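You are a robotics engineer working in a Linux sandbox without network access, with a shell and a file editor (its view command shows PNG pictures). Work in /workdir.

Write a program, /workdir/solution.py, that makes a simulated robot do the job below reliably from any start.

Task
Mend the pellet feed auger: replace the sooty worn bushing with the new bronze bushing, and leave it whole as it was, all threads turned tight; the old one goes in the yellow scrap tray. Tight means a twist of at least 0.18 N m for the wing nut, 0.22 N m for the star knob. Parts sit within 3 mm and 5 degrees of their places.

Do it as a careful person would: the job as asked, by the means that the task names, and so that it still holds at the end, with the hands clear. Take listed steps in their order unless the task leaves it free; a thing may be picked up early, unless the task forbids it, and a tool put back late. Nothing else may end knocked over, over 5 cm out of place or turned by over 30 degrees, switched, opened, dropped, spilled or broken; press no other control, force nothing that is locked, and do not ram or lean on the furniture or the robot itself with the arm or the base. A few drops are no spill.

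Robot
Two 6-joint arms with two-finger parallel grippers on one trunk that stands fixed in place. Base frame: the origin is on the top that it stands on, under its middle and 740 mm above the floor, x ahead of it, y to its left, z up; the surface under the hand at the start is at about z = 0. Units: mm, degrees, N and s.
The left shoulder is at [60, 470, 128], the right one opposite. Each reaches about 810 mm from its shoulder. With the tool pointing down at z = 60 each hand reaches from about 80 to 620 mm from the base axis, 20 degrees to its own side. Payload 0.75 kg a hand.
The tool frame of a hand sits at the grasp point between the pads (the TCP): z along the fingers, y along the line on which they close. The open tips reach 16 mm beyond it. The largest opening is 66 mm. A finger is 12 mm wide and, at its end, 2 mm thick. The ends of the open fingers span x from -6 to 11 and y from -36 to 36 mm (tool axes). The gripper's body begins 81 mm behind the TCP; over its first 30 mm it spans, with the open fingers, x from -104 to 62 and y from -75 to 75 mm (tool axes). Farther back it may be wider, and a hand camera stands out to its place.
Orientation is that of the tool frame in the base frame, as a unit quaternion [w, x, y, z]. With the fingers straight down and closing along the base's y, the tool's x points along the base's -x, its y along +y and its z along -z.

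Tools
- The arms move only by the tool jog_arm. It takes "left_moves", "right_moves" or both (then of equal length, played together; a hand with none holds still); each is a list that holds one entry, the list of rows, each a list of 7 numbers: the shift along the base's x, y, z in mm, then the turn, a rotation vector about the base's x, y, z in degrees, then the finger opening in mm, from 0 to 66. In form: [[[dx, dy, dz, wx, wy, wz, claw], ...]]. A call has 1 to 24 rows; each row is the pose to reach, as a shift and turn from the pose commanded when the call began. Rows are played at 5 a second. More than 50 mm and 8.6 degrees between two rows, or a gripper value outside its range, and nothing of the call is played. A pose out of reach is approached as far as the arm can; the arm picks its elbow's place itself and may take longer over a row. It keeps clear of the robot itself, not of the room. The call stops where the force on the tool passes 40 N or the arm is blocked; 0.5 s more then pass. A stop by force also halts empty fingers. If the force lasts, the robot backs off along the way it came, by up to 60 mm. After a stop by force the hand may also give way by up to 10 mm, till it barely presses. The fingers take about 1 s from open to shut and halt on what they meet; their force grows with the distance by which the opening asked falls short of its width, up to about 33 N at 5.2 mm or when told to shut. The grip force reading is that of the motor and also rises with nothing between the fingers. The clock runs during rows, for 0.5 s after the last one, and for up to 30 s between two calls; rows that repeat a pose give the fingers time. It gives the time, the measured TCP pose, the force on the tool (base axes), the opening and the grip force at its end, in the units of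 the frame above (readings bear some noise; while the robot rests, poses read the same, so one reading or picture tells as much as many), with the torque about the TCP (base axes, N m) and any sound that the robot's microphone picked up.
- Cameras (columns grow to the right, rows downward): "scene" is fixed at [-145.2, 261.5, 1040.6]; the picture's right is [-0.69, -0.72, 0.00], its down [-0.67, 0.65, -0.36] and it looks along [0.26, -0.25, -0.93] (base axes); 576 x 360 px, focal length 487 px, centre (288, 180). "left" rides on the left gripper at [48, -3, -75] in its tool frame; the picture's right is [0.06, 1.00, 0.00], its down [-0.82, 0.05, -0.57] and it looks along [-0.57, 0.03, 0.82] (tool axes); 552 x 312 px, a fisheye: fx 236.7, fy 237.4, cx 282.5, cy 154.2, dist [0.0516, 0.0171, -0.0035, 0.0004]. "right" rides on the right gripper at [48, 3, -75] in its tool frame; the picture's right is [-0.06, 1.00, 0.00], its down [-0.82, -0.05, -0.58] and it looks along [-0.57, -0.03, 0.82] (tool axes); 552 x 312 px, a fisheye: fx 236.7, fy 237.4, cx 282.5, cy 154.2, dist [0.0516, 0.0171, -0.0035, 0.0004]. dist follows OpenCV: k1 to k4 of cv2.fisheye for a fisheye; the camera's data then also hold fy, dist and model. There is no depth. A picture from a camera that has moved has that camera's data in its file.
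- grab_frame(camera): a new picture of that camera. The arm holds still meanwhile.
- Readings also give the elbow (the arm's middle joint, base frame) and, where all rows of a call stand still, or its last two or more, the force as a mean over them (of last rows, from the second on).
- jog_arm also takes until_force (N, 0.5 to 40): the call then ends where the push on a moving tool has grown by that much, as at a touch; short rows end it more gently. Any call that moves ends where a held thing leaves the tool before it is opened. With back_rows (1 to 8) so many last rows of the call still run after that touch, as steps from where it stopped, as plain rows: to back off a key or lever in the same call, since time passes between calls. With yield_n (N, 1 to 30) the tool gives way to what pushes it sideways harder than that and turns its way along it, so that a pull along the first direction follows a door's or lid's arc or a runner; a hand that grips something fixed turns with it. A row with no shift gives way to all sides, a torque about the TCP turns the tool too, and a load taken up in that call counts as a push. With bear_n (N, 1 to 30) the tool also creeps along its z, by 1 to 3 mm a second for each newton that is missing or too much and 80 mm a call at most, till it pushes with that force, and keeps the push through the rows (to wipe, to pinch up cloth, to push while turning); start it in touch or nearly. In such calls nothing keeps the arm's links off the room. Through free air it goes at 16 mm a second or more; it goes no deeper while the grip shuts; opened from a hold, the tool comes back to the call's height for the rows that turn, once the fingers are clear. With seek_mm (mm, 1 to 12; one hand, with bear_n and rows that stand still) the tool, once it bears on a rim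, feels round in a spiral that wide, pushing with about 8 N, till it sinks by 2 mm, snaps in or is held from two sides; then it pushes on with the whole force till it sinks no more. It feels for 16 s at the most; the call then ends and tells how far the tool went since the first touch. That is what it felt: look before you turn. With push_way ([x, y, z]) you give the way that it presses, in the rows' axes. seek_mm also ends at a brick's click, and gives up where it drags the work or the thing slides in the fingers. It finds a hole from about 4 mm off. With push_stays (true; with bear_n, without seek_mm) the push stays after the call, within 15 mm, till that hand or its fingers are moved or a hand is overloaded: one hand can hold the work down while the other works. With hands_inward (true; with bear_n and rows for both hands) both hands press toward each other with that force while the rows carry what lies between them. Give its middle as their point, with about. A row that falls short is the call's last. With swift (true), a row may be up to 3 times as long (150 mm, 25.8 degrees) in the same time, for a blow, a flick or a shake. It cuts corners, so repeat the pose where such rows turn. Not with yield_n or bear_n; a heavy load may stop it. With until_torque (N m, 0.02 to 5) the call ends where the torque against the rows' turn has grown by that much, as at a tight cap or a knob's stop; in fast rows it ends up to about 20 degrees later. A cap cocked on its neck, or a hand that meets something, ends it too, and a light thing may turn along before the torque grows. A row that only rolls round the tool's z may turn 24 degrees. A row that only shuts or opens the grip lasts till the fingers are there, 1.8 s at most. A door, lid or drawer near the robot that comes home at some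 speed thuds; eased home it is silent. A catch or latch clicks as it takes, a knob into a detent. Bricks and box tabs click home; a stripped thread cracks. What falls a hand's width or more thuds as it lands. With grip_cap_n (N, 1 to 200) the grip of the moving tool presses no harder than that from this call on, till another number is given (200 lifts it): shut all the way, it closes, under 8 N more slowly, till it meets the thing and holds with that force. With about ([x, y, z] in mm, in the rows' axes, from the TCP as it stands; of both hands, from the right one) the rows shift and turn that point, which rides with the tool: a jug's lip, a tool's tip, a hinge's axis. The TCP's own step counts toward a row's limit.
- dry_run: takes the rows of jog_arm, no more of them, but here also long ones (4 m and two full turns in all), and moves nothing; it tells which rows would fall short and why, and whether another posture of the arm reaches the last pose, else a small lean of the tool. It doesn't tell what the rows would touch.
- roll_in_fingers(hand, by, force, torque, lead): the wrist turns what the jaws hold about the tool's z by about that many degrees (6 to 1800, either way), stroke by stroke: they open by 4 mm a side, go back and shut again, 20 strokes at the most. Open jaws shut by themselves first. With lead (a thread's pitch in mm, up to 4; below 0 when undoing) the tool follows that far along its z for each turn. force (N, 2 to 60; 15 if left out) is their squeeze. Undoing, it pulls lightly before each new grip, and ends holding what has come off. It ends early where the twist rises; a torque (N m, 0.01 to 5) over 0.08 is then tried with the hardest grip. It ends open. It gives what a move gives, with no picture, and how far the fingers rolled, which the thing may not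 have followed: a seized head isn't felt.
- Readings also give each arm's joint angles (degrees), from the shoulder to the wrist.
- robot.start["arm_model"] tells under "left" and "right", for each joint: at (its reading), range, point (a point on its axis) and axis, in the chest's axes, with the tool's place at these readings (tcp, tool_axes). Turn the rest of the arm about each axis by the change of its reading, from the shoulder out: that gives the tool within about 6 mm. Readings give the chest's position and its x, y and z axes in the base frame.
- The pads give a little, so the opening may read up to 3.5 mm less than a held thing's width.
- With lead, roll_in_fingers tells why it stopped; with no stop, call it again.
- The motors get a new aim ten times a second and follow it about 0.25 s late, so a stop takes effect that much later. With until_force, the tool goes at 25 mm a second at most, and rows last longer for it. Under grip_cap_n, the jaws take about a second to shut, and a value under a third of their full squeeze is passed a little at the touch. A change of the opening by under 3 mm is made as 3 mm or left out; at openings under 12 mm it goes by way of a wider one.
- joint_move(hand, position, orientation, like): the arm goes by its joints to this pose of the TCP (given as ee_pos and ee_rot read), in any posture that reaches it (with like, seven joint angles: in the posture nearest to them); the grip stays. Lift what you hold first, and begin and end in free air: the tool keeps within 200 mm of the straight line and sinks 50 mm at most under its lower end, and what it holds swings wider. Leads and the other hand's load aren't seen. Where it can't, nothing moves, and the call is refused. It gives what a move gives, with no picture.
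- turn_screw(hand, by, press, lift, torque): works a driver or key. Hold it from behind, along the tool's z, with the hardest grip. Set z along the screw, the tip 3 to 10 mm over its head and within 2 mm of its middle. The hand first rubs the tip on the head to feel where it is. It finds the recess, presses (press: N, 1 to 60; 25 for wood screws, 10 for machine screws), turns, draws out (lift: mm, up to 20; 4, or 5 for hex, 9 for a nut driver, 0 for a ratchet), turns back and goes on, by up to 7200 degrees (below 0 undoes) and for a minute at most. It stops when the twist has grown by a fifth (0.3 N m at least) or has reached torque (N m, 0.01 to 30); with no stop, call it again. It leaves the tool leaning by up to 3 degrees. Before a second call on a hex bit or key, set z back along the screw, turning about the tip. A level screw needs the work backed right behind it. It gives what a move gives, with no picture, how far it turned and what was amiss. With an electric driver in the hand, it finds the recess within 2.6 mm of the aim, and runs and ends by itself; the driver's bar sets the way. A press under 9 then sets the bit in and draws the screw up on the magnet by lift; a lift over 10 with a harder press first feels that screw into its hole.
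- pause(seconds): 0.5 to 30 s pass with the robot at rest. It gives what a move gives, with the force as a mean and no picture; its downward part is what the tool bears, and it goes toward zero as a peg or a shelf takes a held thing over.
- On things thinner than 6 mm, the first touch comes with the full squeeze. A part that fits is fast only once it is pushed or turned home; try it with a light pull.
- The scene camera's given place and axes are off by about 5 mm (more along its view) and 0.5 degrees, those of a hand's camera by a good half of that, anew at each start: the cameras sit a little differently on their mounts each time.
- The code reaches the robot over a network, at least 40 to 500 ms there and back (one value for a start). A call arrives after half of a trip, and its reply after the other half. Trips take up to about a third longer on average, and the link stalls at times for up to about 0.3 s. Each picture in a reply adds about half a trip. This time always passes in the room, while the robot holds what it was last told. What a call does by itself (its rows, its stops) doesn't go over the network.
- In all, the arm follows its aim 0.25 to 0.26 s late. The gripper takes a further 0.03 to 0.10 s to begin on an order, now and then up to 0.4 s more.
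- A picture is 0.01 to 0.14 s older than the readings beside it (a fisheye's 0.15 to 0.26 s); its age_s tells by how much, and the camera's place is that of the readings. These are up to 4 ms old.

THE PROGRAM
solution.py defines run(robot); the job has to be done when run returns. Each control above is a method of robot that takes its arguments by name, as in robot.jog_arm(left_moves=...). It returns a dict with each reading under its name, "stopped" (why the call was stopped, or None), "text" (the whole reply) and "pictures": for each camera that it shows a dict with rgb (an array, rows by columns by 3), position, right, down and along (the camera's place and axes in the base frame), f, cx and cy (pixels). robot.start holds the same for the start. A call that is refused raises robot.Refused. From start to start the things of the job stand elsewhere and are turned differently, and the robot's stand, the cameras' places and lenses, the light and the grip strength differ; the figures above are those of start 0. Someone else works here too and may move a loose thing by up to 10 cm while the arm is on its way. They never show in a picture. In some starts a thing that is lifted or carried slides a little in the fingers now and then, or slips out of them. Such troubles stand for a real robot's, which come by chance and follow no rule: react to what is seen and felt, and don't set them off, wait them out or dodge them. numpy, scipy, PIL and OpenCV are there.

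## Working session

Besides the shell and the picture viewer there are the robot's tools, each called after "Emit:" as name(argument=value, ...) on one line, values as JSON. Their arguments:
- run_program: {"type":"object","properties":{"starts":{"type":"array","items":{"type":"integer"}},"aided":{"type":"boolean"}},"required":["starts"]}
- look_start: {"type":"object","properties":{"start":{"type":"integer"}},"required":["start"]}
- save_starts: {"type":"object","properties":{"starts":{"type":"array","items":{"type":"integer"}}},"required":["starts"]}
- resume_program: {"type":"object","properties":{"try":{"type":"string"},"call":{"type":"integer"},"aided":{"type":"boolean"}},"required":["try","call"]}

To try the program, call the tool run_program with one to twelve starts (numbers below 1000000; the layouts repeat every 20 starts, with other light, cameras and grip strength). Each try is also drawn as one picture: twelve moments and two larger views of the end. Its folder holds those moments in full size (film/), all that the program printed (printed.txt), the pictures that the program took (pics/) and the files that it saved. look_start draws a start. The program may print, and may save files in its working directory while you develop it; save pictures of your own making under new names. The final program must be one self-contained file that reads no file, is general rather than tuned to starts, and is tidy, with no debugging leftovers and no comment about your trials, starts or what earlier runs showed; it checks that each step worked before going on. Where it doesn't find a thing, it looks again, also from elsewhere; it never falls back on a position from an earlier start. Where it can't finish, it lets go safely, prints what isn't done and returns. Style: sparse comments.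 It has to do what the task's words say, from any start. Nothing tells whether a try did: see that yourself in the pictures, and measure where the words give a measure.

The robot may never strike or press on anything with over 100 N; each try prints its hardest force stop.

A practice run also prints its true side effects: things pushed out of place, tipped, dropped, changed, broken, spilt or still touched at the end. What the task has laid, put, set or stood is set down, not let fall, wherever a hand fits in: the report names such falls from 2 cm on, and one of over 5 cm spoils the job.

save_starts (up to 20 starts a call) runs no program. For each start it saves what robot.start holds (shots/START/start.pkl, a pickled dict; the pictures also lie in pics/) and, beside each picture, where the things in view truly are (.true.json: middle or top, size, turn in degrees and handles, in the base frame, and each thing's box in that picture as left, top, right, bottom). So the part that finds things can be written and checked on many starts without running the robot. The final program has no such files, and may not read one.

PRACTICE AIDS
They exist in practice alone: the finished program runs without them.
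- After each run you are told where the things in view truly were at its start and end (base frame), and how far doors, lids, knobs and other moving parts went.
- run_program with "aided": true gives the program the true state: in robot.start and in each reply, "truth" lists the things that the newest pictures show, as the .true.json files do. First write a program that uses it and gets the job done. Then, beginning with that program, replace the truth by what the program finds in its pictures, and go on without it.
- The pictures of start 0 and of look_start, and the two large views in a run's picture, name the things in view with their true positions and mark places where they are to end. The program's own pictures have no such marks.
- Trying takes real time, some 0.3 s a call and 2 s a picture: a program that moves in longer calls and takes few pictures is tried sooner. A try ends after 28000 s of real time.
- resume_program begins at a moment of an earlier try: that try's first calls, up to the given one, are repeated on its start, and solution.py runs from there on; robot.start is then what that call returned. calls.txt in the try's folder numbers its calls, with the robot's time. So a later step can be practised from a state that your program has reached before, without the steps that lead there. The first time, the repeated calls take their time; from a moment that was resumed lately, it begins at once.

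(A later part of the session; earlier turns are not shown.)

View /tmp/a.png

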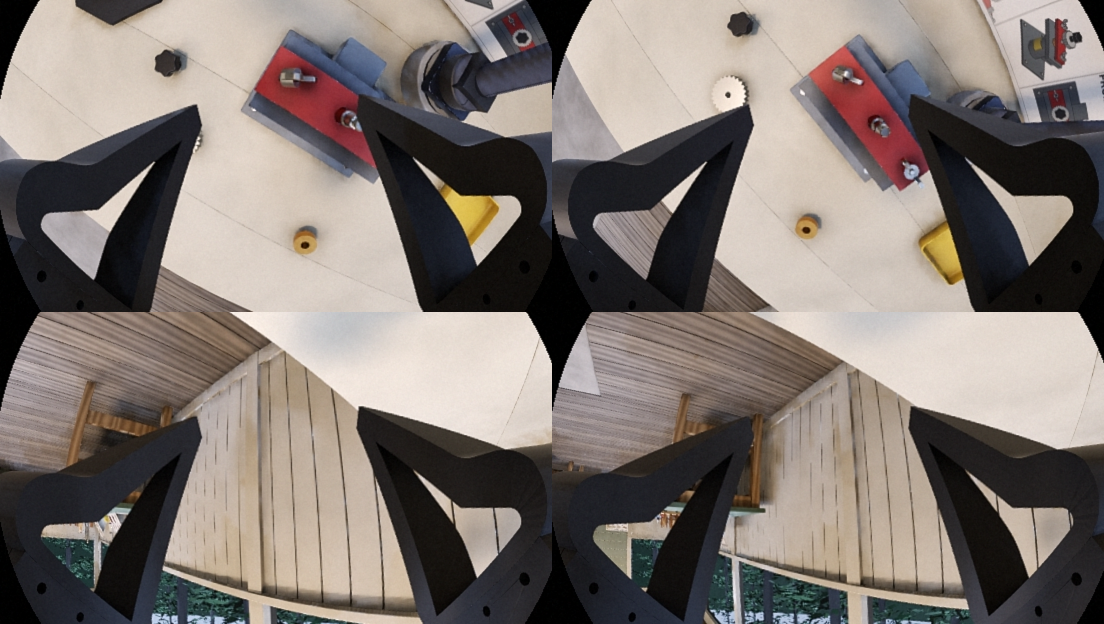

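```bash
cd /workdir; wc -l src/*.py; cat cfg.py; cat src/10_geom.py src/20_vision.py
```

```text
  142 src/10_geom.py
  277 src/20_vision.py
  134 src/30_model.py
  299 src/40_robot.py
  196 src/50_plan.py
  142 src/60_find.py
  309 src/65_bench.py
  476 src/70_job.py
   11 src/80_run.py
 1986 total
CFG=dict(tries=5,drops=2)
"""Mends the pellet feed auger: strips it, swaps the bushing and builds it up again."""
import collections
import functools
import itertools

import cv2
import numpy as np
from scipy.spatial.transform import Rotation

X, Y, Z = np.eye(3)
DOWN = np.diag([-1.0, 1.0, -1.0])


def rot(w):
    return cv2.Rodrigues(np.radians(np.asarray(w, float)))[0]


def rotvec(R):
    return Rotation.from_matrix(R).as_rotvec(degrees=True)


def pose(R=np.eye(3), p=(0, 0, 0)):
    T = np.eye(4)
    T[:3, :3], T[:3, 3] = R, p
    return T


def inv(T):
    return pose(T[:3, :3].T, -T[:3, :3].T @ T[:3, 3])


def carry(T, P):
    return np.asarray(P, float) @ T[:3, :3].T + T[:3, 3]


def carry_all(poses, P):
    return np.asarray(P, float) @ poses[:, :3, :3].transpose(0, 2, 1) + poses[:, None, :3, 3]


def nudge(T, d):
    """T, or a stack of poses, shifted by d[:3] and turned by d[3:] about its own origin, in its parent's axes."""
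    T = np.array(T)
    T[..., :3, :3] = rot(d[3:]) @ T[..., :3, :3]
    T[..., :3, 3] += d[:3]
    return T


def gap(A, B):
    """The nudge that takes B to A."""
    return np.r_[A[:3, 3] - B[:3, 3], rotvec(A[:3, :3] @ B[:3, :3].T)]


def raised(T, dz):
    return pose(p=Z * dz) @ T


def rolled(T, angle):
    return T @ pose(rot(Z * angle))


def upright(p, yaw=0.0):
    return pose(rot(Z * yaw), p)


def hand_pose(p, yaw, lean=0.0):
    """Fingers down at p; a positive lean takes the wrist away from the camera's side."""
    return pose(rot(Z * yaw) @ rot(Y * lean) @ DOWN, p)


def yaw_of(T):
    return np.degrees(np.arctan2(-T[0, 1], T[1, 1]))


def heading(v):
    return np.degrees(np.arctan2(v[1], v[0]))


def tilt_of(T):
    return np.degrees(np.arccos(np.clip(T[2, 2], -1, 1)))


def wrap(a, period=360.0):
    return (a + period / 2) % period - period / 2


def norm(v):
    return float(np.linalg.norm(v))


class Chain:
    """The joint chain of one arm, as the motors read it."""

    def __init__(self, model, chest):
        self.live = [i for i, a in enumerate(model["axis"]) if norm(a) > 0.5]
        self.at = np.array(model["at"])[self.live]
        self.points = np.array(model["point"])[self.live] + chest
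        axes = np.array(model["axis"])[self.live]
        self.axes = axes / np.linalg.norm(axes, axis=1)[:, None]
        self.limits = np.array(model["range"], float)[self.live]
        self.tool = pose(Rotation.from_matrix(np.array(model["tool_axes"]).T).as_matrix(), np.array(model["tcp"]) + chest)
        tool, axes, points = self.links(np.zeros(6))
        self.sense = np.sign(axes[0, 2])
        self.bones = points[2] - points[1], norm(points[4] - points[2]), norm(tool[:3, 3] - points[4])

    def links(self, q):
        """The tool's pose, and each joint's axis and a point on it."""
        R, p, axes, points = np.eye(3), np.zeros(3), np.zeros((6, 3)), np.zeros((6, 3))
        for i, turn in enumerate(q - self.at):
            axes[i], points[i] = R @ self.axes[i], R @ self.points[i] + p
            R = R @ rot(self.axes[i] * turn)
            p = points[i] - R @ self.points[i]
        return pose(R, p) @ self.tool, axes, points

    def forward(self, q):
        return self.links(q)[0]

    def inverse(self, goals):
        """Joint angles for a stack of poses, with the elbow up; one that is too far gets a stretched elbow."""
        upper, fore, hand = self.bones
        x, y, z = (goals[:, :3, 3] - hand * goals[:, :3, 2] - self.points[1]).T
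        crook, upper = np.arctan2(upper[0], upper[2]), norm(upper)
        bend = np.arccos(np.clip((x * x + y * y + z * z - upper ** 2 - fore ** 2) / (2 * upper * fore), -1, 1))
        swing = np.arctan2(y, x)
        stoop = np.arctan2(np.hypot(x, y), z) - np.arctan2(fore * np.sin(bend), upper + fore * np.cos(bend))
        M = Rotation.from_euler("ZY", np.c_[swing, stoop + bend]).inv().as_matrix() @ goals[:, :3, :3]
        return np.degrees(np.c_[self.sense * swing, stoop - crook, bend + crook, self.sense * np.arctan2(M[:, 1, 2], M[:, 0, 2]),
                                np.arccos(np.clip(M[:, 2, 2], -1, 1)), self.sense * np.arctan2(M[:, 2, 1], -M[:, 2, 0])])

    def solve(self, goal, q):
        """Joint angles near q for the goal, or None."""
        q = np.array(q, float)
        for _ in range(25):
            T, axes, points = self.links(q)
            e = gap(goal, T)
            if np.abs(e).max() < 0.01:
                return q
            J = np.vstack([np.radians(np.cross(axes, T[:3, 3] - points).T), axes.T])
            step = np.linalg.solve(J.T @ J + 1e-4 * np.eye(6), J.T @ e)
            q += step * min(1.0, 25 / np.abs(step[:5]).max())
        return None


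FINGER = np.array([(-34, 9, -72), (-22.4, 5.7, -40), (-2, 0, 16), (7.7, 0, 16), (7.7, 2.1, 16), (14.8, 17.4, -20),
                   (20, 19, -24), (20, 75, -24), (0, 95, -60), (-34, 60, -72)])
FINGER_EDGES = [((5.4, 0.06, 15.95), (-2.0, 0.06, 16.02), np.linspace(0.1, 0.75, 6)),
                ((-2.0, 0.06, 16.02), (-22.45, 5.73, -40), np.linspace(0.08, 0.9, 22)),
                ((15.94, 19.81, -25), (7.72, 2.1, 16), np.linspace(0.25, 0.92, 16))]


class View:
    """One picture with its lens."""

    MARGIN = 64

    def __init__(self, picture):
        self.rgb = picture["rgb"]
        self.height, self.width = self.rgb.shape[:2]
        self.f = np.array([picture["f"], picture.get("fy", picture["f"])])
        self.c = np.array([picture["cx"], picture["cy"]]) - 0.5
        self.k = picture.get("dist")
        axes = np.array([picture["right"], picture["down"], picture["along"]]).T
        self.read = pose(Rotation.from_matrix(axes).as_matrix(), picture["position"])
        self.pose = self.read
        self.lab = cv2.GaussianBlur(cv2.cvtColor(self.rgb.astype(np.float32) / 255, cv2.COLOR_RGB2LAB), (0, 0), 0.6)
        self.masked = np.zeros((self.height, self.width), bool)

    def pixels(self, P, camera=None):
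        C = carry(inv(self.pose if camera is None else camera), P)
        if self.k is None:
            return C[..., :2] / np.maximum(C[..., 2:], 1e-3) * self.f + self.c
        r = np.hypot(C[..., 0], C[..., 1]) + 1e-9
        t = np.arctan2(r, C[..., 2])
        return C[..., :2] * (t * self.stretch(t) / r)[..., None] * self.f + self.c

    def stretch(self, t):
        t2, k = t * t, self.k
        return 1 + t2 * (k[0] + t2 * (k[1] + t2 * (k[2] + t2 * k[3])))

    def rays(self, uv):
        """Unit rays in the camera's own axes."""
        m = (np.asarray(uv, float) - self.c) / self.f
        r = np.hypot(m[..., 0], m[..., 1]) + 1e-9
        t = np.arctan(r)
        if self.k is not None:
            for _ in range(8):
                t = r / self.stretch(t)
        return np.concatenate([m * (np.sin(t) / r)[..., None], np.cos(t)[..., None]], -1)

    def on_level(self, uv, z):
        d = self.rays(uv) @ self.pose[:3, :3].T
        return self.pose[:3, 3] + d * ((z - self.pose[2, 3]) / np.minimum(d[..., 2:], -1e-3))

    def sample(self, uv, image=None):
        uv = np.atleast_2d(uv).astype(np.float32)
        flat = uv.reshape(-1, uv.shape[-2], 2)
        out = cv2.remap(self.lab if image is None else image, flat[..., 0], flat[..., 1], cv2.INTER_CUBIC,
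                        borderMode=cv2.BORDER_REPLICATE)
        return out.reshape(uv.shape[:-1] + out.shape[2:])

    def clear(self, uv):
        i = np.round(uv).astype(int)
        ok = (i[..., 0] >= 0) & (i[..., 0] < self.width) & (i[..., 1] >= 0) & (i[..., 1] < self.height)
        ok[ok] = ~self.masked[i[ok][:, 1], i[ok][:, 0]]
        return ok

    def mask_fingers(self, mount, opening):
        t = np.linspace(0, 1, 8, endpoint=False)[:, None, None]
        outline = (FINGER + t * (np.roll(FINGER, -1, 0) - FINGER)).transpose(1, 0, 2).reshape(-1, 3) + Y * opening / 2
        mask = np.zeros((self.height, self.width), np.uint8)
        for side in (-1, 1):
            cv2.fillPoly(mask, [np.round(self.pixels(outline * (1, side, 1), mount)).astype(np.int32)], 1)
        rows, cols = np.mgrid[:self.height, :self.width]
        mask[np.hypot(cols - self.c[0], rows - self.c[1]) > 1.13 * self.f[0]] = 1
        mask[[0, -1]] = 1
        self.masked = cv2.dilate(mask, np.ones((5, 5), np.uint8)) > 0

    def project_edges(self, P, along, camera):
        uv = self.pixels(P, camera)
        t = self.pixels(P + 0.2 * along, camera) - uv
        length = np.linalg.norm(t, axis=1) + 1e-9
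        return uv, np.c_[t[:, 1], -t[:, 0]] / length[:, None], length * 5

    def edges_near(self, uv, normal, reach, rising=False):
        """Offsets and strengths of the three strongest edges along each normal."""
        t = np.arange(-reach - 1, reach + 1.1, 0.5)
        line = uv[:, None] + t[None, :, None] * normal[:, None]
        side = np.c_[-normal[:, 1], normal[:, 0]][:, None]
        profile = sum(self.sample(line + k * side) for k in (-1, 0, 1)) / 3
        slope = profile[:, 2:] - profile[:, :-2]
        g = np.maximum(slope[..., 0], 0) if rising else np.linalg.norm(slope, axis=2)
        a, b, c = g[:, :-2], g[:, 1:-1], g[:, 2:]
        peak = np.where((b > a) & (b >= c), b, 0)
        offset = t[2:-2] + 0.25 * (a - c) / np.minimum(a - 2 * b + c, -1e-6)
        best = np.argsort(-peak, 1)[:, :3]
        return np.take_along_axis(offset, best, 1), np.take_along_axis(peak, best, 1)

    def contrasts(self):
        """For each of 12 directions, how much of an edge lies across it at each pixel."""
        gx, gy = (cv2.Sobel(self.lab, cv2.CV_32F, i, 1 - i) / 8 for i in (1, 0))
        maps = []
        for a in np.arange(12) * np.pi / 12:
            c, s = np.cos(a), np.sin(a)
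            g = np.clip(np.linalg.norm(gx * c + gy * s, axis=2) - np.linalg.norm(gy * c - gx * s, axis=2), 0, None)
            g = np.where(self.masked, 0.1, g / (g + 2)).astype(np.float32)
            maps.append(np.pad(cv2.GaussianBlur(g, (0, 0), 1.5), self.MARGIN, constant_values=0.1))
        return maps

    def best_turn(self, P, along, camera, reach):
        """The turn of the camera, by up to reach pixels, that lays these edges on the most contrast, and that contrast."""
        uv, normal, _ = self.project_edges(P, along, camera)
        bins = np.round(np.arctan2(normal[:, 1], normal[:, 0]) / np.pi * 12).astype(int) % 12
        size, middle = 2 * reach + 1, np.median(uv, 0)
        score = sum(self.contrasts[k][y:y + size, x:x + size] for k, (x, y) in zip(bins, np.round(uv).astype(int) + self.MARGIN - reach))
        y, x = np.unravel_index(score.argmax(), score.shape)
        return pose(rot(np.degrees(np.cross(self.rays(middle + (x - reach, y - reach)), self.rays(middle))))), score.max() / len(P)


class Solid:
    """An upright prism: a round one, or one over a polygon. Plain solids hide edges but offer none."""

    def __init__(self, z0, z1, centre=(0, 0), radius=None, outline=None, plain=False, bore=0.0, rims=(0, 1), uprights=True):
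        self.z, self.centre, self.radius, self.bore = (z0, z1), np.array(centre, float), radius, bore
        self.outline = None if outline is None else np.array(outline, float) + self.centre
        self.plain, self.rims, self.uprights = plain, rims, uprights

    def edges(self, eye, step):
        points, along = [], []

        def line(a, b):
            a, b = np.array(a, float), np.array(b, float)
            n = max(1, round(norm(b - a) / step))
            points.append(a + (np.arange(n)[:, None] + 0.5) / n * (b - a))
            along.append(np.tile((b - a) / norm(b - a), (n, 1)))

        def circle(radius, z):
            a = np.linspace(0, 2 * np.pi, max(12, int(2 * np.pi * radius / step)), endpoint=False)
            points.append(np.c_[self.centre + radius * np.c_[np.cos(a), np.sin(a)], 0 * a + z])
            along.append(np.c_[-np.sin(a), np.cos(a), 0 * a])

        for z in (self.z[i] for i in self.rims):
            if self.outline is None:
                circle(self.radius, z)
            else:
                for a, b in zip(self.outline, np.roll(self.outline, -1, 0)):
                    line((*a, z), (*b, z))
        if self.bore:
            circle(self.bore, self.z[int(eye[2] > self.z[0])])
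        corners = self.outline
        if corners is None:
            d = eye[:2] - self.centre
            a = np.arctan2(d[1], d[0]) + np.array([-1, 1]) * np.arccos(min(1, self.radius / (norm(d) + 1e-6)))
            corners = self.centre + self.radius * np.c_[np.cos(a), np.sin(a)]
        elif self.radius:
            facing = np.linalg.det(np.stack([np.roll(corners, -1, 0) - corners, eye[:2] - corners], 1)) > 0
            corners = corners[facing != np.roll(facing, 1)]
        for c in corners if self.uprights else ():
            line((*c, self.z[0]), (*c, self.z[1]))
        return np.vstack(points), np.vstack(along)

    def points(self, step=6.0):
        """Points all over its walls and its top."""
        if self.outline is None:
            a = np.linspace(0, 2 * np.pi, max(8, int(2 * np.pi * self.radius / step)), endpoint=False)
            rim = self.centre + self.radius * np.c_[np.cos(a), np.sin(a)]
        else:
            rim = np.vstack([np.linspace(a, b, 1 + int(norm(b - a) / step), endpoint=False)
                             for a, b in zip(self.outline, np.roll(self.outline, -1, 0))])
        top = np.mgrid[rim[:, 0].min():rim[:, 0].max():step * 1.5, rim[:, 1].min():rim[:, 1].max():step * 1.5].reshape(2, -1).T
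        if self.outline is None:
            top = top[np.linalg.norm(top - self.centre, axis=1) < self.radius]
        levels = np.linspace(*self.z, 2 + int((self.z[1] - self.z[0]) / step / 2))
        return np.vstack([np.c_[xy, np.full(len(xy), z)] for xy, z in [(top, self.z[1]), *((rim, z) for z in levels)]])

    def hides(self, P, eye, skin=0.3):
        D = eye - P
        D = np.where(np.abs(D) < 1e-6, 1e-6, D)
        a, b = (self.z[0] + skin - P[:, 2]) / D[:, 2], (self.z[1] - skin - P[:, 2]) / D[:, 2]
        near, far = np.maximum(np.minimum(a, b), 0), np.minimum(np.maximum(a, b), 1)
        if self.radius is None:
            a = (self.outline.min(0) + skin - P[:, :2]) / D[:, :2]
            b = (self.outline.max(0) - skin - P[:, :2]) / D[:, :2]
            return np.minimum(far, np.maximum(a, b).min(1)) > np.maximum(near, np.minimum(a, b).max(1))
        o = P[:, :2] - self.centre
        A, B = (D[:, :2] ** 2).sum(1), (o * D[:, :2]).sum(1)
        root = np.sqrt(np.maximum(B * B - A * ((o * o).sum(1) - (self.radius - skin) ** 2), 0))
        return np.minimum(far, (root - B) / A) > np.maximum(near, (-root - B) / A)


class Wire:
    """An edge that hides nothing."""

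    plain = False

    def __init__(self, points):
        self.points = np.array(points, float)

    def edges(self, eye, step):
        along = np.gradient(self.points, axis=0)
        return self.points, along / np.linalg.norm(along, axis=1)[:, None]

    def hides(self, P, eye, skin):
        return np.zeros(len(P), bool)


def ring(radius, z0, z1, centre=(0, 0), **options):
    """A round solid of which only the top rim shows."""
    return Solid(z0, z1, centre, radius, rims=(1,), uprights=False, **options)


def block(x0, x1, y0, y1, z0, z1, **options):
    return Solid(z0, z1, outline=[(x0, y0), (x1, y0), (x1, y1), (x0, y1)], **options)


def lobed(count, radius, depth, points):
    a = np.linspace(0, 2 * np.pi, count * points, endpoint=False)
    return (radius - depth * (1 - np.cos(count * a)) / 2)[:, None] * np.c_[np.cos(a), np.sin(a)]


def rounded(x, y, radius):
    a = np.radians([0, 45, 90])
    corner = np.c_[x - radius + radius * np.cos(a), y - radius + radius * np.sin(a)]
    return np.vstack([corner, corner[::-1] * (-1, 1), -corner, corner[::-1] * (1, -1)])


def seen_edges(view, solids, camera, others=(), step=2.0):
    """Edge points of the solids that this camera sees; others are (solids, their pose in the same frame)."""
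    eye = camera[:3, 3]
    P, along = (np.vstack(a) for a in zip(*(s.edges(eye, step) for s in solids if not s.plain)))
    uv, normal, length = view.project_edges(P, along, camera)
    ok = view.clear(uv) & (length > 0.2)
    for shape, T in [(solids, np.eye(4)), *others]:
        local, local_eye = carry(inv(T), P), carry(inv(T), eye)
        for s in shape:
            ok &= ~s.hides(local, local_eye, 0.3 if shape is solids else -0.5)
    return P[ok], along[ok]


def fit_edges(view, edges, camera_at, prior, reaches, noise=1.2, rising=False, start=0.0):
    """Fits the parameters d of camera_at(d) so that edges(camera) meet the picture's.

    Gives d, its covariance, the share of edge points that were met, and their number."""
    d, weight = np.zeros(len(prior)) + start, np.linalg.inv(prior)
    spread, share, count = prior, 0.0, 0
    for reach in reaches:
        camera = camera_at(d)
        P, along = edges(camera)
        if len(P) < 8:
            return d, prior, 0.0, 0
        uv, normal, _ = view.project_edges(P, along, camera)
        offset, strength = view.edges_near(uv, normal, reach, rising)
        w = np.clip((strength - 1) / 5, 0, 1) / (1 + (offset / max(reach / 3, 0.6)) ** 2) ** 2
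        e, w = offset[np.arange(len(P)), w.argmax(1)], w.max(1)
        J = np.array([((view.pixels(P, camera_at(d + 0.01 * unit)) - uv) * normal).sum(1) * 100 for unit in np.eye(len(d))]).T
        spread = np.linalg.inv(J.T @ (J * w[:, None]) / noise ** 2 + weight)
        d = d + spread @ (J.T @ (w * e) / noise ** 2 - weight @ d)
        share, count = float(np.mean((np.abs(e) < 0.9) & (w > 0.08))), len(P)
    return d, spread, share, count


def fit_part(view, shape, guess, spread, reaches, others=(), camera=None, step=1.5):
    """The pose near the guess at which the shape's edges meet the picture's, and the share that do."""
    camera = view.pose if camera is None else camera
    around = [(solids, inv(guess) @ T) for solids, T in others]
    d, _, share, _ = fit_edges(view, lambda eye: seen_edges(view, shape, eye, around, step),
                               lambda d: inv(nudge(guess, d)) @ camera, spread, reaches, 0.8)
    return nudge(guess, d), share


def slide_into_place(view, shape, guess, reach):
    """The guess, slid along the table to where the shape's edges best meet the picture's, and their contrast there."""
    camera = inv(guess) @ view.pose
    P, along = seen_edges(view, shape, camera)
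    if len(P) < 8:
        return guess, 0.0
    middle, (turn, contrast) = carry(guess, P.mean(0)), view.best_turn(P, along, camera, reach)
    return pose(p=view.on_level(view.pixels(middle, view.pose @ turn), middle[2]) - middle) @ guess, contrast
```

```bash
cd /workdir; cat src/30_model.py src/40_robot.py
```

```text
def cloud(solids):
    return np.vstack([s.points() for s in solids])


class Kind:
    """How a part looks and is held: pinch is the pads' height over its foot, period the turn between like grips.

    For a part that has tipped over, fallen gives the pinch and width, sides the edges, rests the tilts and spins."""

    def __init__(self, edges, bulk, pinch, width, period, pitch=0.0, travel=0.0, fallen=None, sides=None, rests=()):
        self.edges, self.bulk, self.points = edges, bulk, cloud(bulk)
        self.low, self.high = self.points.min(0), self.points.max(0)
        self.pinch, self.width, self.period, self.pitch, self.travel = pinch, width, period, pitch, travel
        self.fallen, self.sides, self.rests = fallen, sides or edges, [(0, 0), *rests]

    def shape(self, tilt):
        return self.sides if tilt > 30 else self.edges

    def grip(self, T):
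        """The pinch, the width and the opening to come with, for the part at T."""
        pinch, width = self.fallen if tilt_of(T) > 30 else (self.pinch, self.width)
        return pinch, width, min(66.0, width + 20)

    def laid(self, tilt, spin=0.0):
        """Its pose on the table when tilted so far, with its pinch over the origin."""
        T = pose(rot(Y * tilt) @ rot(Z * spin))
        body = cloud([s for s in self.bulk if s.radius] or self.bulk)
        return nudge(T, np.r_[-self.grip(T)[0] * T[0, 2], 0, -carry(T, body)[:, 2].min(), 0, 0, 0])

    def middle(self, T):
        return carry(T, Z * self.high[2] / 2)

    def floor(self, T):
        return carry(T, self.points)[:, 2].min()

    def holds(self, T, step, lean, along, cant):
        """Poses of a hand, in the frame of the part at T, that leans so far ahead and cants so far sideways."""
        pinch, tilt, turns = self.grip(T)[0], tilt_of(T), np.arange(0, 360, step)
        if tilt < 30:
            lift = (abs(lean) / 15 if self.pitch else max(-lean, 0) / 11) + abs(cant) / 3
            point = pose(rot(X * cant), (along, 0, pinch + lift))
            hands = [T @ point @ hand_pose((0, 0, 0), turn, lean) for turn in turns]
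        else:
            point = np.maximum(carry(T, Z * pinch), (-np.inf, -np.inf, max(self.floor(T), 0) + 5 + abs(lean) / 12))
            yaws = yaw_of(T) + turns if tilt > 150 else heading(T[:3, 2]) + np.array([0, 180])
            hands = [hand_pose(point, yaw, lean) for yaw in yaws]
        return inv(T) @ np.array(hands) @ pose(p=-Z * PADS)

    def rough_holds(self, T, opening):
        """Poses of a hand that gets the part at T between its fingers in any way at all, and their costs."""
        long, heights, hands, costs = self.high[0] > 33, carry(T, self.points)[:, 2], [], []
        yaws = yaw_of(T) + np.array([0, 15, -15, 180, 195, 165] if long else range(0, 360, 15))
        for yaw, lean, cant, along in itertools.product(yaws, range(-48, 49, 12), range(-24, 25, 8), (0, 28, -28, 55, -55) if long else (0,)):
            hand = hand_pose(self.middle(T) + along * T[:3, 0], yaw, lean) @ pose(rot(X * cant)) @ pose(p=-Z * PADS)
            hand = raised(hand, max(heights.min(), 0) + 1.5 - carry(hand, fingertips(opening))[:, 2].min())
            if carry(hand, Z * 16)[2] < heights.max() - 3:
                hands.append(hand)
                costs.append(abs(lean) / 20 + abs(cant) / 8 + abs(along) / 20)
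        return np.array(hands), np.array(costs)


def fingertips(opening):
    return [(x, y * opening / 2, 16) for x in (-2, 7.7) for y in (-1, 1)]


PADS = 12.0  # how far beyond the TCP the pads pinch
# The auger's frame: origin on the table under the shaft, x along the plate. Its chute may be on either side.
STUD = 55.0
STUD_THREAD, STUD_TOP, SHOULDER, SHAFT_THREAD, SHAFT_TOP = 116.0, 128.0, 136.0, 150.0, 164.0
HOUSING = [block(-85.4, 85.4, -60.3, 60.3, 0, 4), Solid(4, 80, radius=30.5, rims=()), block(-70, 70, -36, 36, 80, 94),
           block(-23.1, 23.1, -74.5, 74.5, 20, 61.3, plain=True), ring(10.4, 93, 94),
           *(ring(4.7, 4, 9.5, (70.2 * i, 45.2 * j)) for i in (-1, 1) for j in (-1, 1)),
           *(ring(6.85, 94, 106, (STUD * i, 0)) for i in (-1, 1)),
           *(Solid(106, STUD_TOP, (STUD * i, 0), 3, plain=True) for i in (-1, 1)),
           Solid(94, SHOULDER, radius=6, plain=True), Solid(SHOULDER, SHAFT_TOP, radius=4, plain=True)]
HOUSING_POINTS = cloud(HOUSING)
SEATED_PLATE = block(-70, 70, -20, 20, 106, 116)
TRAY = [ring(None, 0, 25, outline=rounded(64.5, 49.5, 8))]
TRAY_POINTS = cloud([block(-65, 65, -50, -45, 0, 25), block(-65, 65, 45, 50, 0, 25),
                     block(-65, -60, -50, 50, 0, 25), block(60, 65, -50, 50, 0, 25)])
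TRAY_FLOOR = 4.0
ROBOT_POINTS = np.vstack([cloud([Solid(0, 30, radius=45), Solid(0, 150, radius=25)]),
                          *(Solid(0, z, (60, y), r).points(10) for y in (-470, 470) for z, r in ((30, 100), (170, 50)))])
# How each is spotted from afar: a colour, the level and half sizes of its patch, and the shape.
AUGER_MARK = "red", 113, (70, 20), HOUSING + [SEATED_PLATE]
TRAY_MARK = "yellow", 15, (65, 50), TRAY

ARC = np.radians(np.linspace(20, 170, 12))
WING = np.array([(7.3, 3.3), (14, 6.5), (17, 12.5), (16.5, 17.5), (14, 19.7), (9.5, 19.7), (7.3, 17.5), (6.7, 11)])
WING = np.vstack([np.linspace(a, b, 3, endpoint=False) for a, b in zip(WING, WING[1:])])
BUSHING = Kind([Solid(12, 24, radius=17, bore=6.4), Solid(0, 12, radius=10, bore=6.4, rims=(0,))],
               [Solid(12, 24, radius=17), Solid(0, 12, radius=10)], 19, 32, 15,
               fallen=(18, 32), rests=((60, 0), (90, 0), (180, 0)))
PLATE = Kind([block(-70, 70, -20, 20, 0, 10), ring(6.8, 0, 10), *(ring(3.45, 0, 10, (STUD * i, 0)) for i in (-1, 1))],
             [block(-70, 70, -20, 20, 0, 10)], 6.5, 39.5, 180)
NUT = Kind([ring(7.04, 0, 11, bore=3.1),
            *(Wire(np.c_[i * (12 + 5.1 * np.cos(ARC)), 0 * ARC + 1.76 * j, 13.6 + 6.2 * np.sin(ARC)]) for i in (-1, 1) for j in (-1, 1))],
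           [Solid(0, 11, radius=7), block(-17, 17, -2, 2, 4, 20)], 7.5, 12.5, 180, pitch=1.0, travel=6.3,
           fallen=(13.6, 32), rests=((90, 72), (90, 90), (90, 108)),
           sides=[Solid(0, 11, radius=6.6), *(Wire(np.insert(WING * (i, 1), 1, 0, 1)) for i in (-1, 1))])
GEAR = Kind([ring(24, 0, 14, outline=lobed(24, 28, 3.6, 2), bore=4.3)], [Solid(0, 14, radius=28)], 7.5, 53.2, 15,
            fallen=(7, 53.2), sides=[Solid(0, 14, radius=24, outline=lobed(24, 28, 3.6, 2), bore=4.3)], rests=((90, 0),))
KNOB = Kind([ring(14, 15, 28.5, outline=lobed(6, 16.85, 3.05, 10)), Solid(0, 15, radius=8, plain=True)],
            [Solid(16, 28.5, radius=16.5), Solid(0, 16, radius=8.5)], 20.5, 30, 60, pitch=1.25, travel=8.0,
            fallen=(21.7, 31), rests=((68, 30), (90, 30), (180, 0)),
            sides=[Solid(16.2, 28.5, radius=15, outline=lobed(6, 16.5, 3.6, 10)), Solid(0, 16.2, radius=8.6, bore=4, rims=(0,))])


class Part:
    """One part. Its pose is in the auger's frame while it is on its pin, else in the base frame, or None if not known.

    Its gates are the heights at which it may catch on its way down the pin, each with the play that it has there."""

    def __init__(self, name, kind, seat, gates, colour=None, pinned=True):
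        self.name, self.kind, self.seat, self.gates, self.colour = name, kind, upright(seat), gates, colour
        self.top = gates[0][0]
        self.pinned, self.pose, self.last_seen = pinned, self.seat if pinned else None, None
        self.lifted_at, self.threaded = 0.0, False

    def height(self):
        """How far above its seat it is on its pin."""
        return self.pose[2, 3] - self.seat[2, 3]

    def put_on(self, height, yaw):
        self.pinned, self.pose = True, upright(self.seat[:3, 3] + Z * np.clip(height, 0, self.kind.travel), yaw)

    def tilt(self):
        """How it lies, or lay before it was lifted."""
        return self.lifted_at if self.pose is None else tilt_of(self.pose)

    def lose(self, T):
        self.pinned, self.threaded, self.pose, self.last_seen = False, False, None, T[:3, 3]


class Trouble(Exception):
    pass


class Calibration:
    """Kalman filter for the auger's place and, per arm, joint offsets, camera mount, base and local error."""

    def __init__(self):
        arm = np.r_[0.6, 0.6, 0.6, 2.5, 2.5, 2.5, [3.0] * 3, [0.35] * 3, [1.5] * 3, [0.4] * 3, [0.1] * 3]
        self.x = np.zeros(3 + 2 * len(arm))
        self.P = np.diag(np.r_[1.0, 1.0, 1.0, arm, arm] ** 2)
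        self.first = {"left": 3, "right": 3 + len(arm)}
        self.local_spread = arm[15:] ** 2

    def auger(self, x=None):
        x = self.x if x is None else x
        return upright((x[0], x[1], 0), x[2])

    def suppose(self, T):
        """Starts anew from a rough place of the auger."""
        self.x[:3] = *T[:2, 3], yaw_of(T)
        self.P[:3], self.P[:, :3] = 0, 0
        self.P[:3, :3] = np.diag([22.0, 22.0, 5.0]) ** 2

    def age(self, hand, distance):
        """The local error fades as the hand moves on."""
        i = np.arange(15, 21) + self.first[hand]
        keep = np.exp(-distance / 150)
        self.x[i] *= keep
        self.P[i] *= keep
        self.P[:, i] *= keep
        self.P[i, i] += (1 - keep ** 2) * self.local_spread + self.local_spread * 0.05

    def observe(self, predict, fit):
        """predict(x) gives a camera pose; fit(pose, covariance) gives its correction and covariance, or None."""
        T = predict(self.x)
        H = np.array([gap(predict(self.x + 0.01 * unit), T) * 100 for unit in np.eye(len(self.x))]).T
        S = H @ self.P @ H.T + np.diag([0.1] * 3 + [0.03] * 3) ** 2
        found = fit(T, S)
        if found is None:
            return False
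        d, spread = found
        K = self.P @ H.T @ np.linalg.inv(S)
        step = K @ d
        self.x = self.x + step
        self.x = self.x + K @ (H @ step - gap(predict(self.x), T))
        self.P = self.P - K @ (S - spread) @ K.T
        return True


class Arm:
    """One arm, moved in true poses: the readings corrected by the calibration."""

    # Short of the robot's own body, of a wall behind the shoulder, of the stretched elbow and of the wrist's flip.
    LIMITS = np.array([(-76, 76), (-18, 68), (27, 170), (-120, 120), (9, 123.5), (-171, 171)])
    HOME = np.array([0.0, -12, 80, 0, 112, 0])
    EASE = np.array([1.5, 5, 22, 10, 10, 10])
    FRICTION = np.array([0.15, 0.25, 0.55, 0.22, 0.28, 0.25])

    def __init__(self, robot, name, calibration):
        self.robot, self.name, self.cal = robot, name, calibration
        start = robot.start
        self.chain = Chain(start["arm_model"][name], np.array(start["chest position"]))
        self.shoulder = self.chain.points[1]
        self.side = np.sign(self.shoulder[1])
        self.take(start)
        self.lens = inv(self.chain.forward(self.q)) @ View(start["pictures"][name]).read
        self.claw = 66.0
        self.learned = np.zeros((2, 6))
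        self.lag = self.band(self.q).mean(0)
        self.adrift, self.calibrated = True, False
        self.load, self.grasp, self.shunned = None, None, []
        self.last_look = self.tool

    def take(self, reply):
        w, x, y, z = reply[self.name + "_ee_rot"]
        read = pose(Rotation.from_quat([x, y, z, w]).as_matrix(), reply[self.name + "_ee_pos"])
        coarse = np.array(reply[self.name + "_joint angles"])[self.chain.live]
        fine = self.chain.solve(read, coarse)
        self.q = coarse if fine is None else fine
        self.opening = reply[self.name + "_opening"]
        self.twist = -np.dot(reply[self.name + "_torque"], read[:3, 2])
        return reply

    def errors(self, x=None):
        first = self.cal.first[self.name]
        return (self.cal.x if x is None else x)[first:first + 21]

    def tool_at(self, q, x=None):
        e = self.errors(x)
        return nudge(self.chain.forward(q + e[:6]), e[15:] + np.r_[e[12:15], 0, 0, 0])

    def mount(self, x=None):
        return nudge(self.lens, self.errors(x)[6:12])

    @property
    def tool(self):
        return self.tool_at(self.q)

    def as_read(self, goal):
        e = self.errors()
        return nudge(goal, -e[15:] - np.r_[e[12:15], 0, 0, 0])

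    def joints(self, goal, q):
        """The joint readings near q that put the true tool at the goal, or None."""
        q = self.chain.solve(self.as_read(goal), q + self.errors()[:6])
        return None if q is None else q - self.errors()[:6]

    def postures(self, goals):
        return self.chain.inverse(self.as_read(goals)) - self.errors()[:6]

    def reach(self, goal, spare=0.0):
        """The joint readings for the goal, or None if they are beyond the limits."""
        q = self.postures(goal[None])[0]
        return q if self.strain(q) <= 1 + spare else None

    def strain(self, q):
        """0 well within the joints' limits, 1 at the nearest one."""
        return np.maximum(0, (1 - np.minimum(q - self.LIMITS[:, 0], self.LIMITS[:, 1] - q) / self.EASE).max(-1))

    def band(self, q):
        """Command less reading of each joint as it turns down and as it turns up: its sag, less and plus its friction."""
        T, axes, points = self.chain.links(q)
        masses, load = np.array([points[2], points[4], T[:3, 3]]), np.zeros(6)
        for i in (1, 2):
            load[i] = axes[i] @ np.cross((0.6, 0.6, 0.4) @ (masses - points[i]), Z) / 500
        friction = self.FRICTION + (0, 0.5 * abs(load[1]), 0, 0, 0, 0)
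        return 0.92 * load + np.array([-friction, friction]) + self.learned

    def send(self, rows, claw=None, **options):
        """Plays rows and keeps track of how far the command leads the joints."""
        claws = np.broadcast_to(self.claw if claw is None else claw, len(rows))
        poses = [np.eye(4), *(nudge(np.eye(4), row) for row in rows)]
        if any(norm(d[:3]) > 49 or norm(d[3:]) > 8.4 for d in map(gap, poses[1:], poses)):
            options["swift"] = True
        moves = [[float(v) for v in (*row, c)] for row, c in zip(rows, claws)]
        aim = nudge(self.chain.forward(self.q + self.lag), rows[-1])
        reply = self.take(self.robot.jog_arm(**{self.name + "_moves": [moves]}, **options))
        self.claw = float(claws[-1])
        q = self.chain.solve(aim, self.q)
        if q is None or reply["stopped"] or "out of reach" in reply["text"]:
            self.lag, self.adrift = self.band(self.q).mean(0), True
        else:
            self.lag = q - self.q
        return reply

    def resync(self):
        """In free air: orders the pose that the arm is in, so that the command is known again."""
        aim = self.q + self.band(self.q).mean(0)
        T = self.chain.forward(aim)
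        x, y, z, w = Rotation.from_matrix(T[:3, :3]).as_quat().tolist()
        try:
            self.take(self.robot.joint_move(hand=self.name, position=T[:3, 3].tolist(), orientation=[w, x, y, z]))
        except self.robot.Refused:
            return
        self.lag, self.adrift = aim - self.q, False

    def rest(self, seconds=0.5):
        before = self.q
        self.take(self.robot.pause(seconds=seconds))
        self.lag = self.lag + before - self.q

    def play(self, targets, claw=None, eager=1.0, learn=0.0, **options):
        """Plays joint targets, each joint led by its friction in the way that it goes. In free air it can learn that lead."""
        start, q, rows = self.chain.forward(self.q + self.lag), self.q, []
        low, high = self.band(q)
        way = np.clip(2 * (self.lag - low) / np.maximum(high - low, 0.1) - 1, -1, 1)
        for new in targets:
            way = np.clip(way + (new - q) * 14, -1, 1)
            q = new
            low, high = self.band(q)
            rows.append(gap(self.chain.forward(q + (low + high + (high - low) * way * eager) / 2), start))
        reply = self.send(rows, claw, **options)
        if learn and not self.adrift:
            shares = np.clip([0.5 - way, 0.5 + way], 0, 1)
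            self.learned = np.clip(self.learned + learn * shares * np.clip(q - self.q, -0.5, 0.5), -0.7, 0.7)
        return reply

    def follow(self, goals, claw=None, **options):
        targets = [self.q]
        for goal in goals:
            targets.append(self.joints(goal, targets[-1]))
            if targets[-1] is None:
                raise Trouble("a pose is out of reach")
        return self.play(targets[1:], claw, **options)

    def move(self, goal, speed=15.0, claw=None, **options):
        """Goes straight to the goal, by so many mm a row."""
        here = self.tool
        d = gap(goal, here)
        n = int(np.clip(np.ceil(max(norm(d[:3]) / speed, norm(d[3:]) / 7)), 1, 24))
        return self.follow([nudge(here, d * (i + 1) / n) for i in range(n)], claw, **options)

    def travel(self, way, claw=None):
        """Goes through these joint poses, with a soft start and end."""
        way = np.vstack([self.q, way])
        shifts = np.linalg.norm(np.diff([self.tool_at(q)[:3, 3] for q in way], axis=0), axis=1)
        turns = np.abs(np.diff(way, axis=0))
        rows = np.r_[0, np.cumsum(np.c_[shifts / 30, turns / (6, 6, 6, 6, 6, 13), turns.sum(1) / 17].max(1) + 1e-6)]
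        t = np.linspace(0, 1, int(np.ceil(rows[-1])) + 1)[1:]
        t = (t - 0.4 * np.sin(2 * np.pi * t) / (2 * np.pi)) * rows[-1]
        targets = np.transpose([np.interp(t, rows, joint) for joint in way.T])
        for first in range(0, len(targets), 24):
            reply = self.play(targets[first:first + 24], claw, learn=0.25)
            if reply["stopped"]:
                break
        return reply

    def settle(self, goal, side=0.7, height=1.5, tries=3):
        for _ in range(tries):
            e = gap(goal, self.tool)
            if norm(e[:2]) < side and abs(e[2]) < height and norm(e[3:]) < 1:
                return
            self.move(goal, 8, learn=0.6)

    def arrive(self, goal, side=0.8, height=1.0):
        """As settle, for a pose that nothing should keep the hand from."""
        self.settle(goal, side, height, 4)
        e = gap(goal, self.tool)
        if norm(e[:2]) > 3.5 or abs(e[2]) > 4.5:
            self.adrift = True
            raise Trouble("the fingers are held up")

    def approach(self, goal):
        self.move(goal, 10, learn=0.6)
        self.arrive(goal)

    def grip(self, claw):
        return self.send([np.zeros(6)], claw)

    def release(self):
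        """Stops pushing, then opens the fingers a little."""
        self.play([self.q, self.q], (self.claw, min(66, self.opening + 14)), eager=0)

    def look(self):
        self.rest()
        view = View(self.robot.grab_frame(camera=self.name)["pictures"][self.name])
        q = self.chain.solve(view.read @ inv(self.lens), self.q)
        view.q, view.opening = self.q if q is None else q, self.opening
        moved = gap(self.tool, self.last_look)
        self.cal.age(self.name, norm(moved[:3]) + norm(moved[3:]))
        self.last_look = self.tool
        self.place(view)
        return view

    def camera(self, view, x=None):
        return self.tool_at(view.q, x) @ self.mount(x)

    def place(self, view):
        view.pose = self.camera(view)
        view.tool = self.tool_at(view.q)
        view.mask_fingers(self.mount(), view.opening)

    def fit_fingers(self, view):
        """Finds the camera's true place on the hand from the outline of the open fingers."""
        points, along = [], []
        for side in (-1, 1):
            for a, b, t in FINGER_EDGES:
                a, b = ((np.array(v) + Y * view.opening / 2) * (1, side, 1) for v in (a, b))
                points.append(a + t[:, None] * (b - a))
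                along.append(np.tile(-side * (b - a) / norm(b - a), (len(t), 1)))
        edges = np.vstack(points), np.vstack(along)

        def fit(T, S):
            normal = view.project_edges(*edges, T)[1]
            shifts = np.mgrid[-11:12, -11:12, -11:12].reshape(3, -1).T * np.sqrt(np.diag(S)[:3]) / 3
            uv = view.pixels(edges[0] - shifts[:, None], T)
            finger, beside = (view.sample(uv + k * normal)[..., 0] for k in (-2, 2))
            shift = shifts[np.clip(beside - finger, 0, 35).sum(1).argmax()]
            d, spread, share, _ = fit_edges(view, lambda _: edges, lambda d: nudge(T, d), S, (5, 5, 4, 3, 2, 2), 0.6,
                                            rising=True, start=np.r_[shift, 0, 0, 0])
            return (d, spread + np.diag([0.15] * 3 + [0.0] * 3) ** 2) if share > 0.7 else None

        ok = self.cal.observe(self.mount, fit)
        self.place(view)
        return ok

    def fit_auger(self, view, shape, others=(), wide=False, guess=None):
        """Corrects the calibration by the auger's edges; others are (solids, pose in the auger's frame)."""
        def edges(camera):
            return seen_edges(view, shape, camera, others, 2.5)

        def fit(T, S):
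            start = T if guess is None else guess
            for reach in (32, 6) if wide else ():
                P, along = edges(start)
                if len(P) < 60:
                    return None
                start = start @ view.best_turn(P, along, start, reach)[0]
            reaches = (9, 9, 7, 7, 5, 5, 4, 3, 3, 2, 2, 2) if wide else (4, 3, 3, 2, 2)
            d, spread, view.share, view.count = fit_edges(view, edges, lambda d: nudge(start, d), S, reaches)
            return (gap(nudge(start, d), T), spread) if view.share > 0.55 and view.count > 60 else None

        view.share = view.count = 0
        ok = self.cal.observe(lambda x: inv(self.cal.auger(x)) @ self.camera(view, x), fit)
        self.place(view)
        return ok
```

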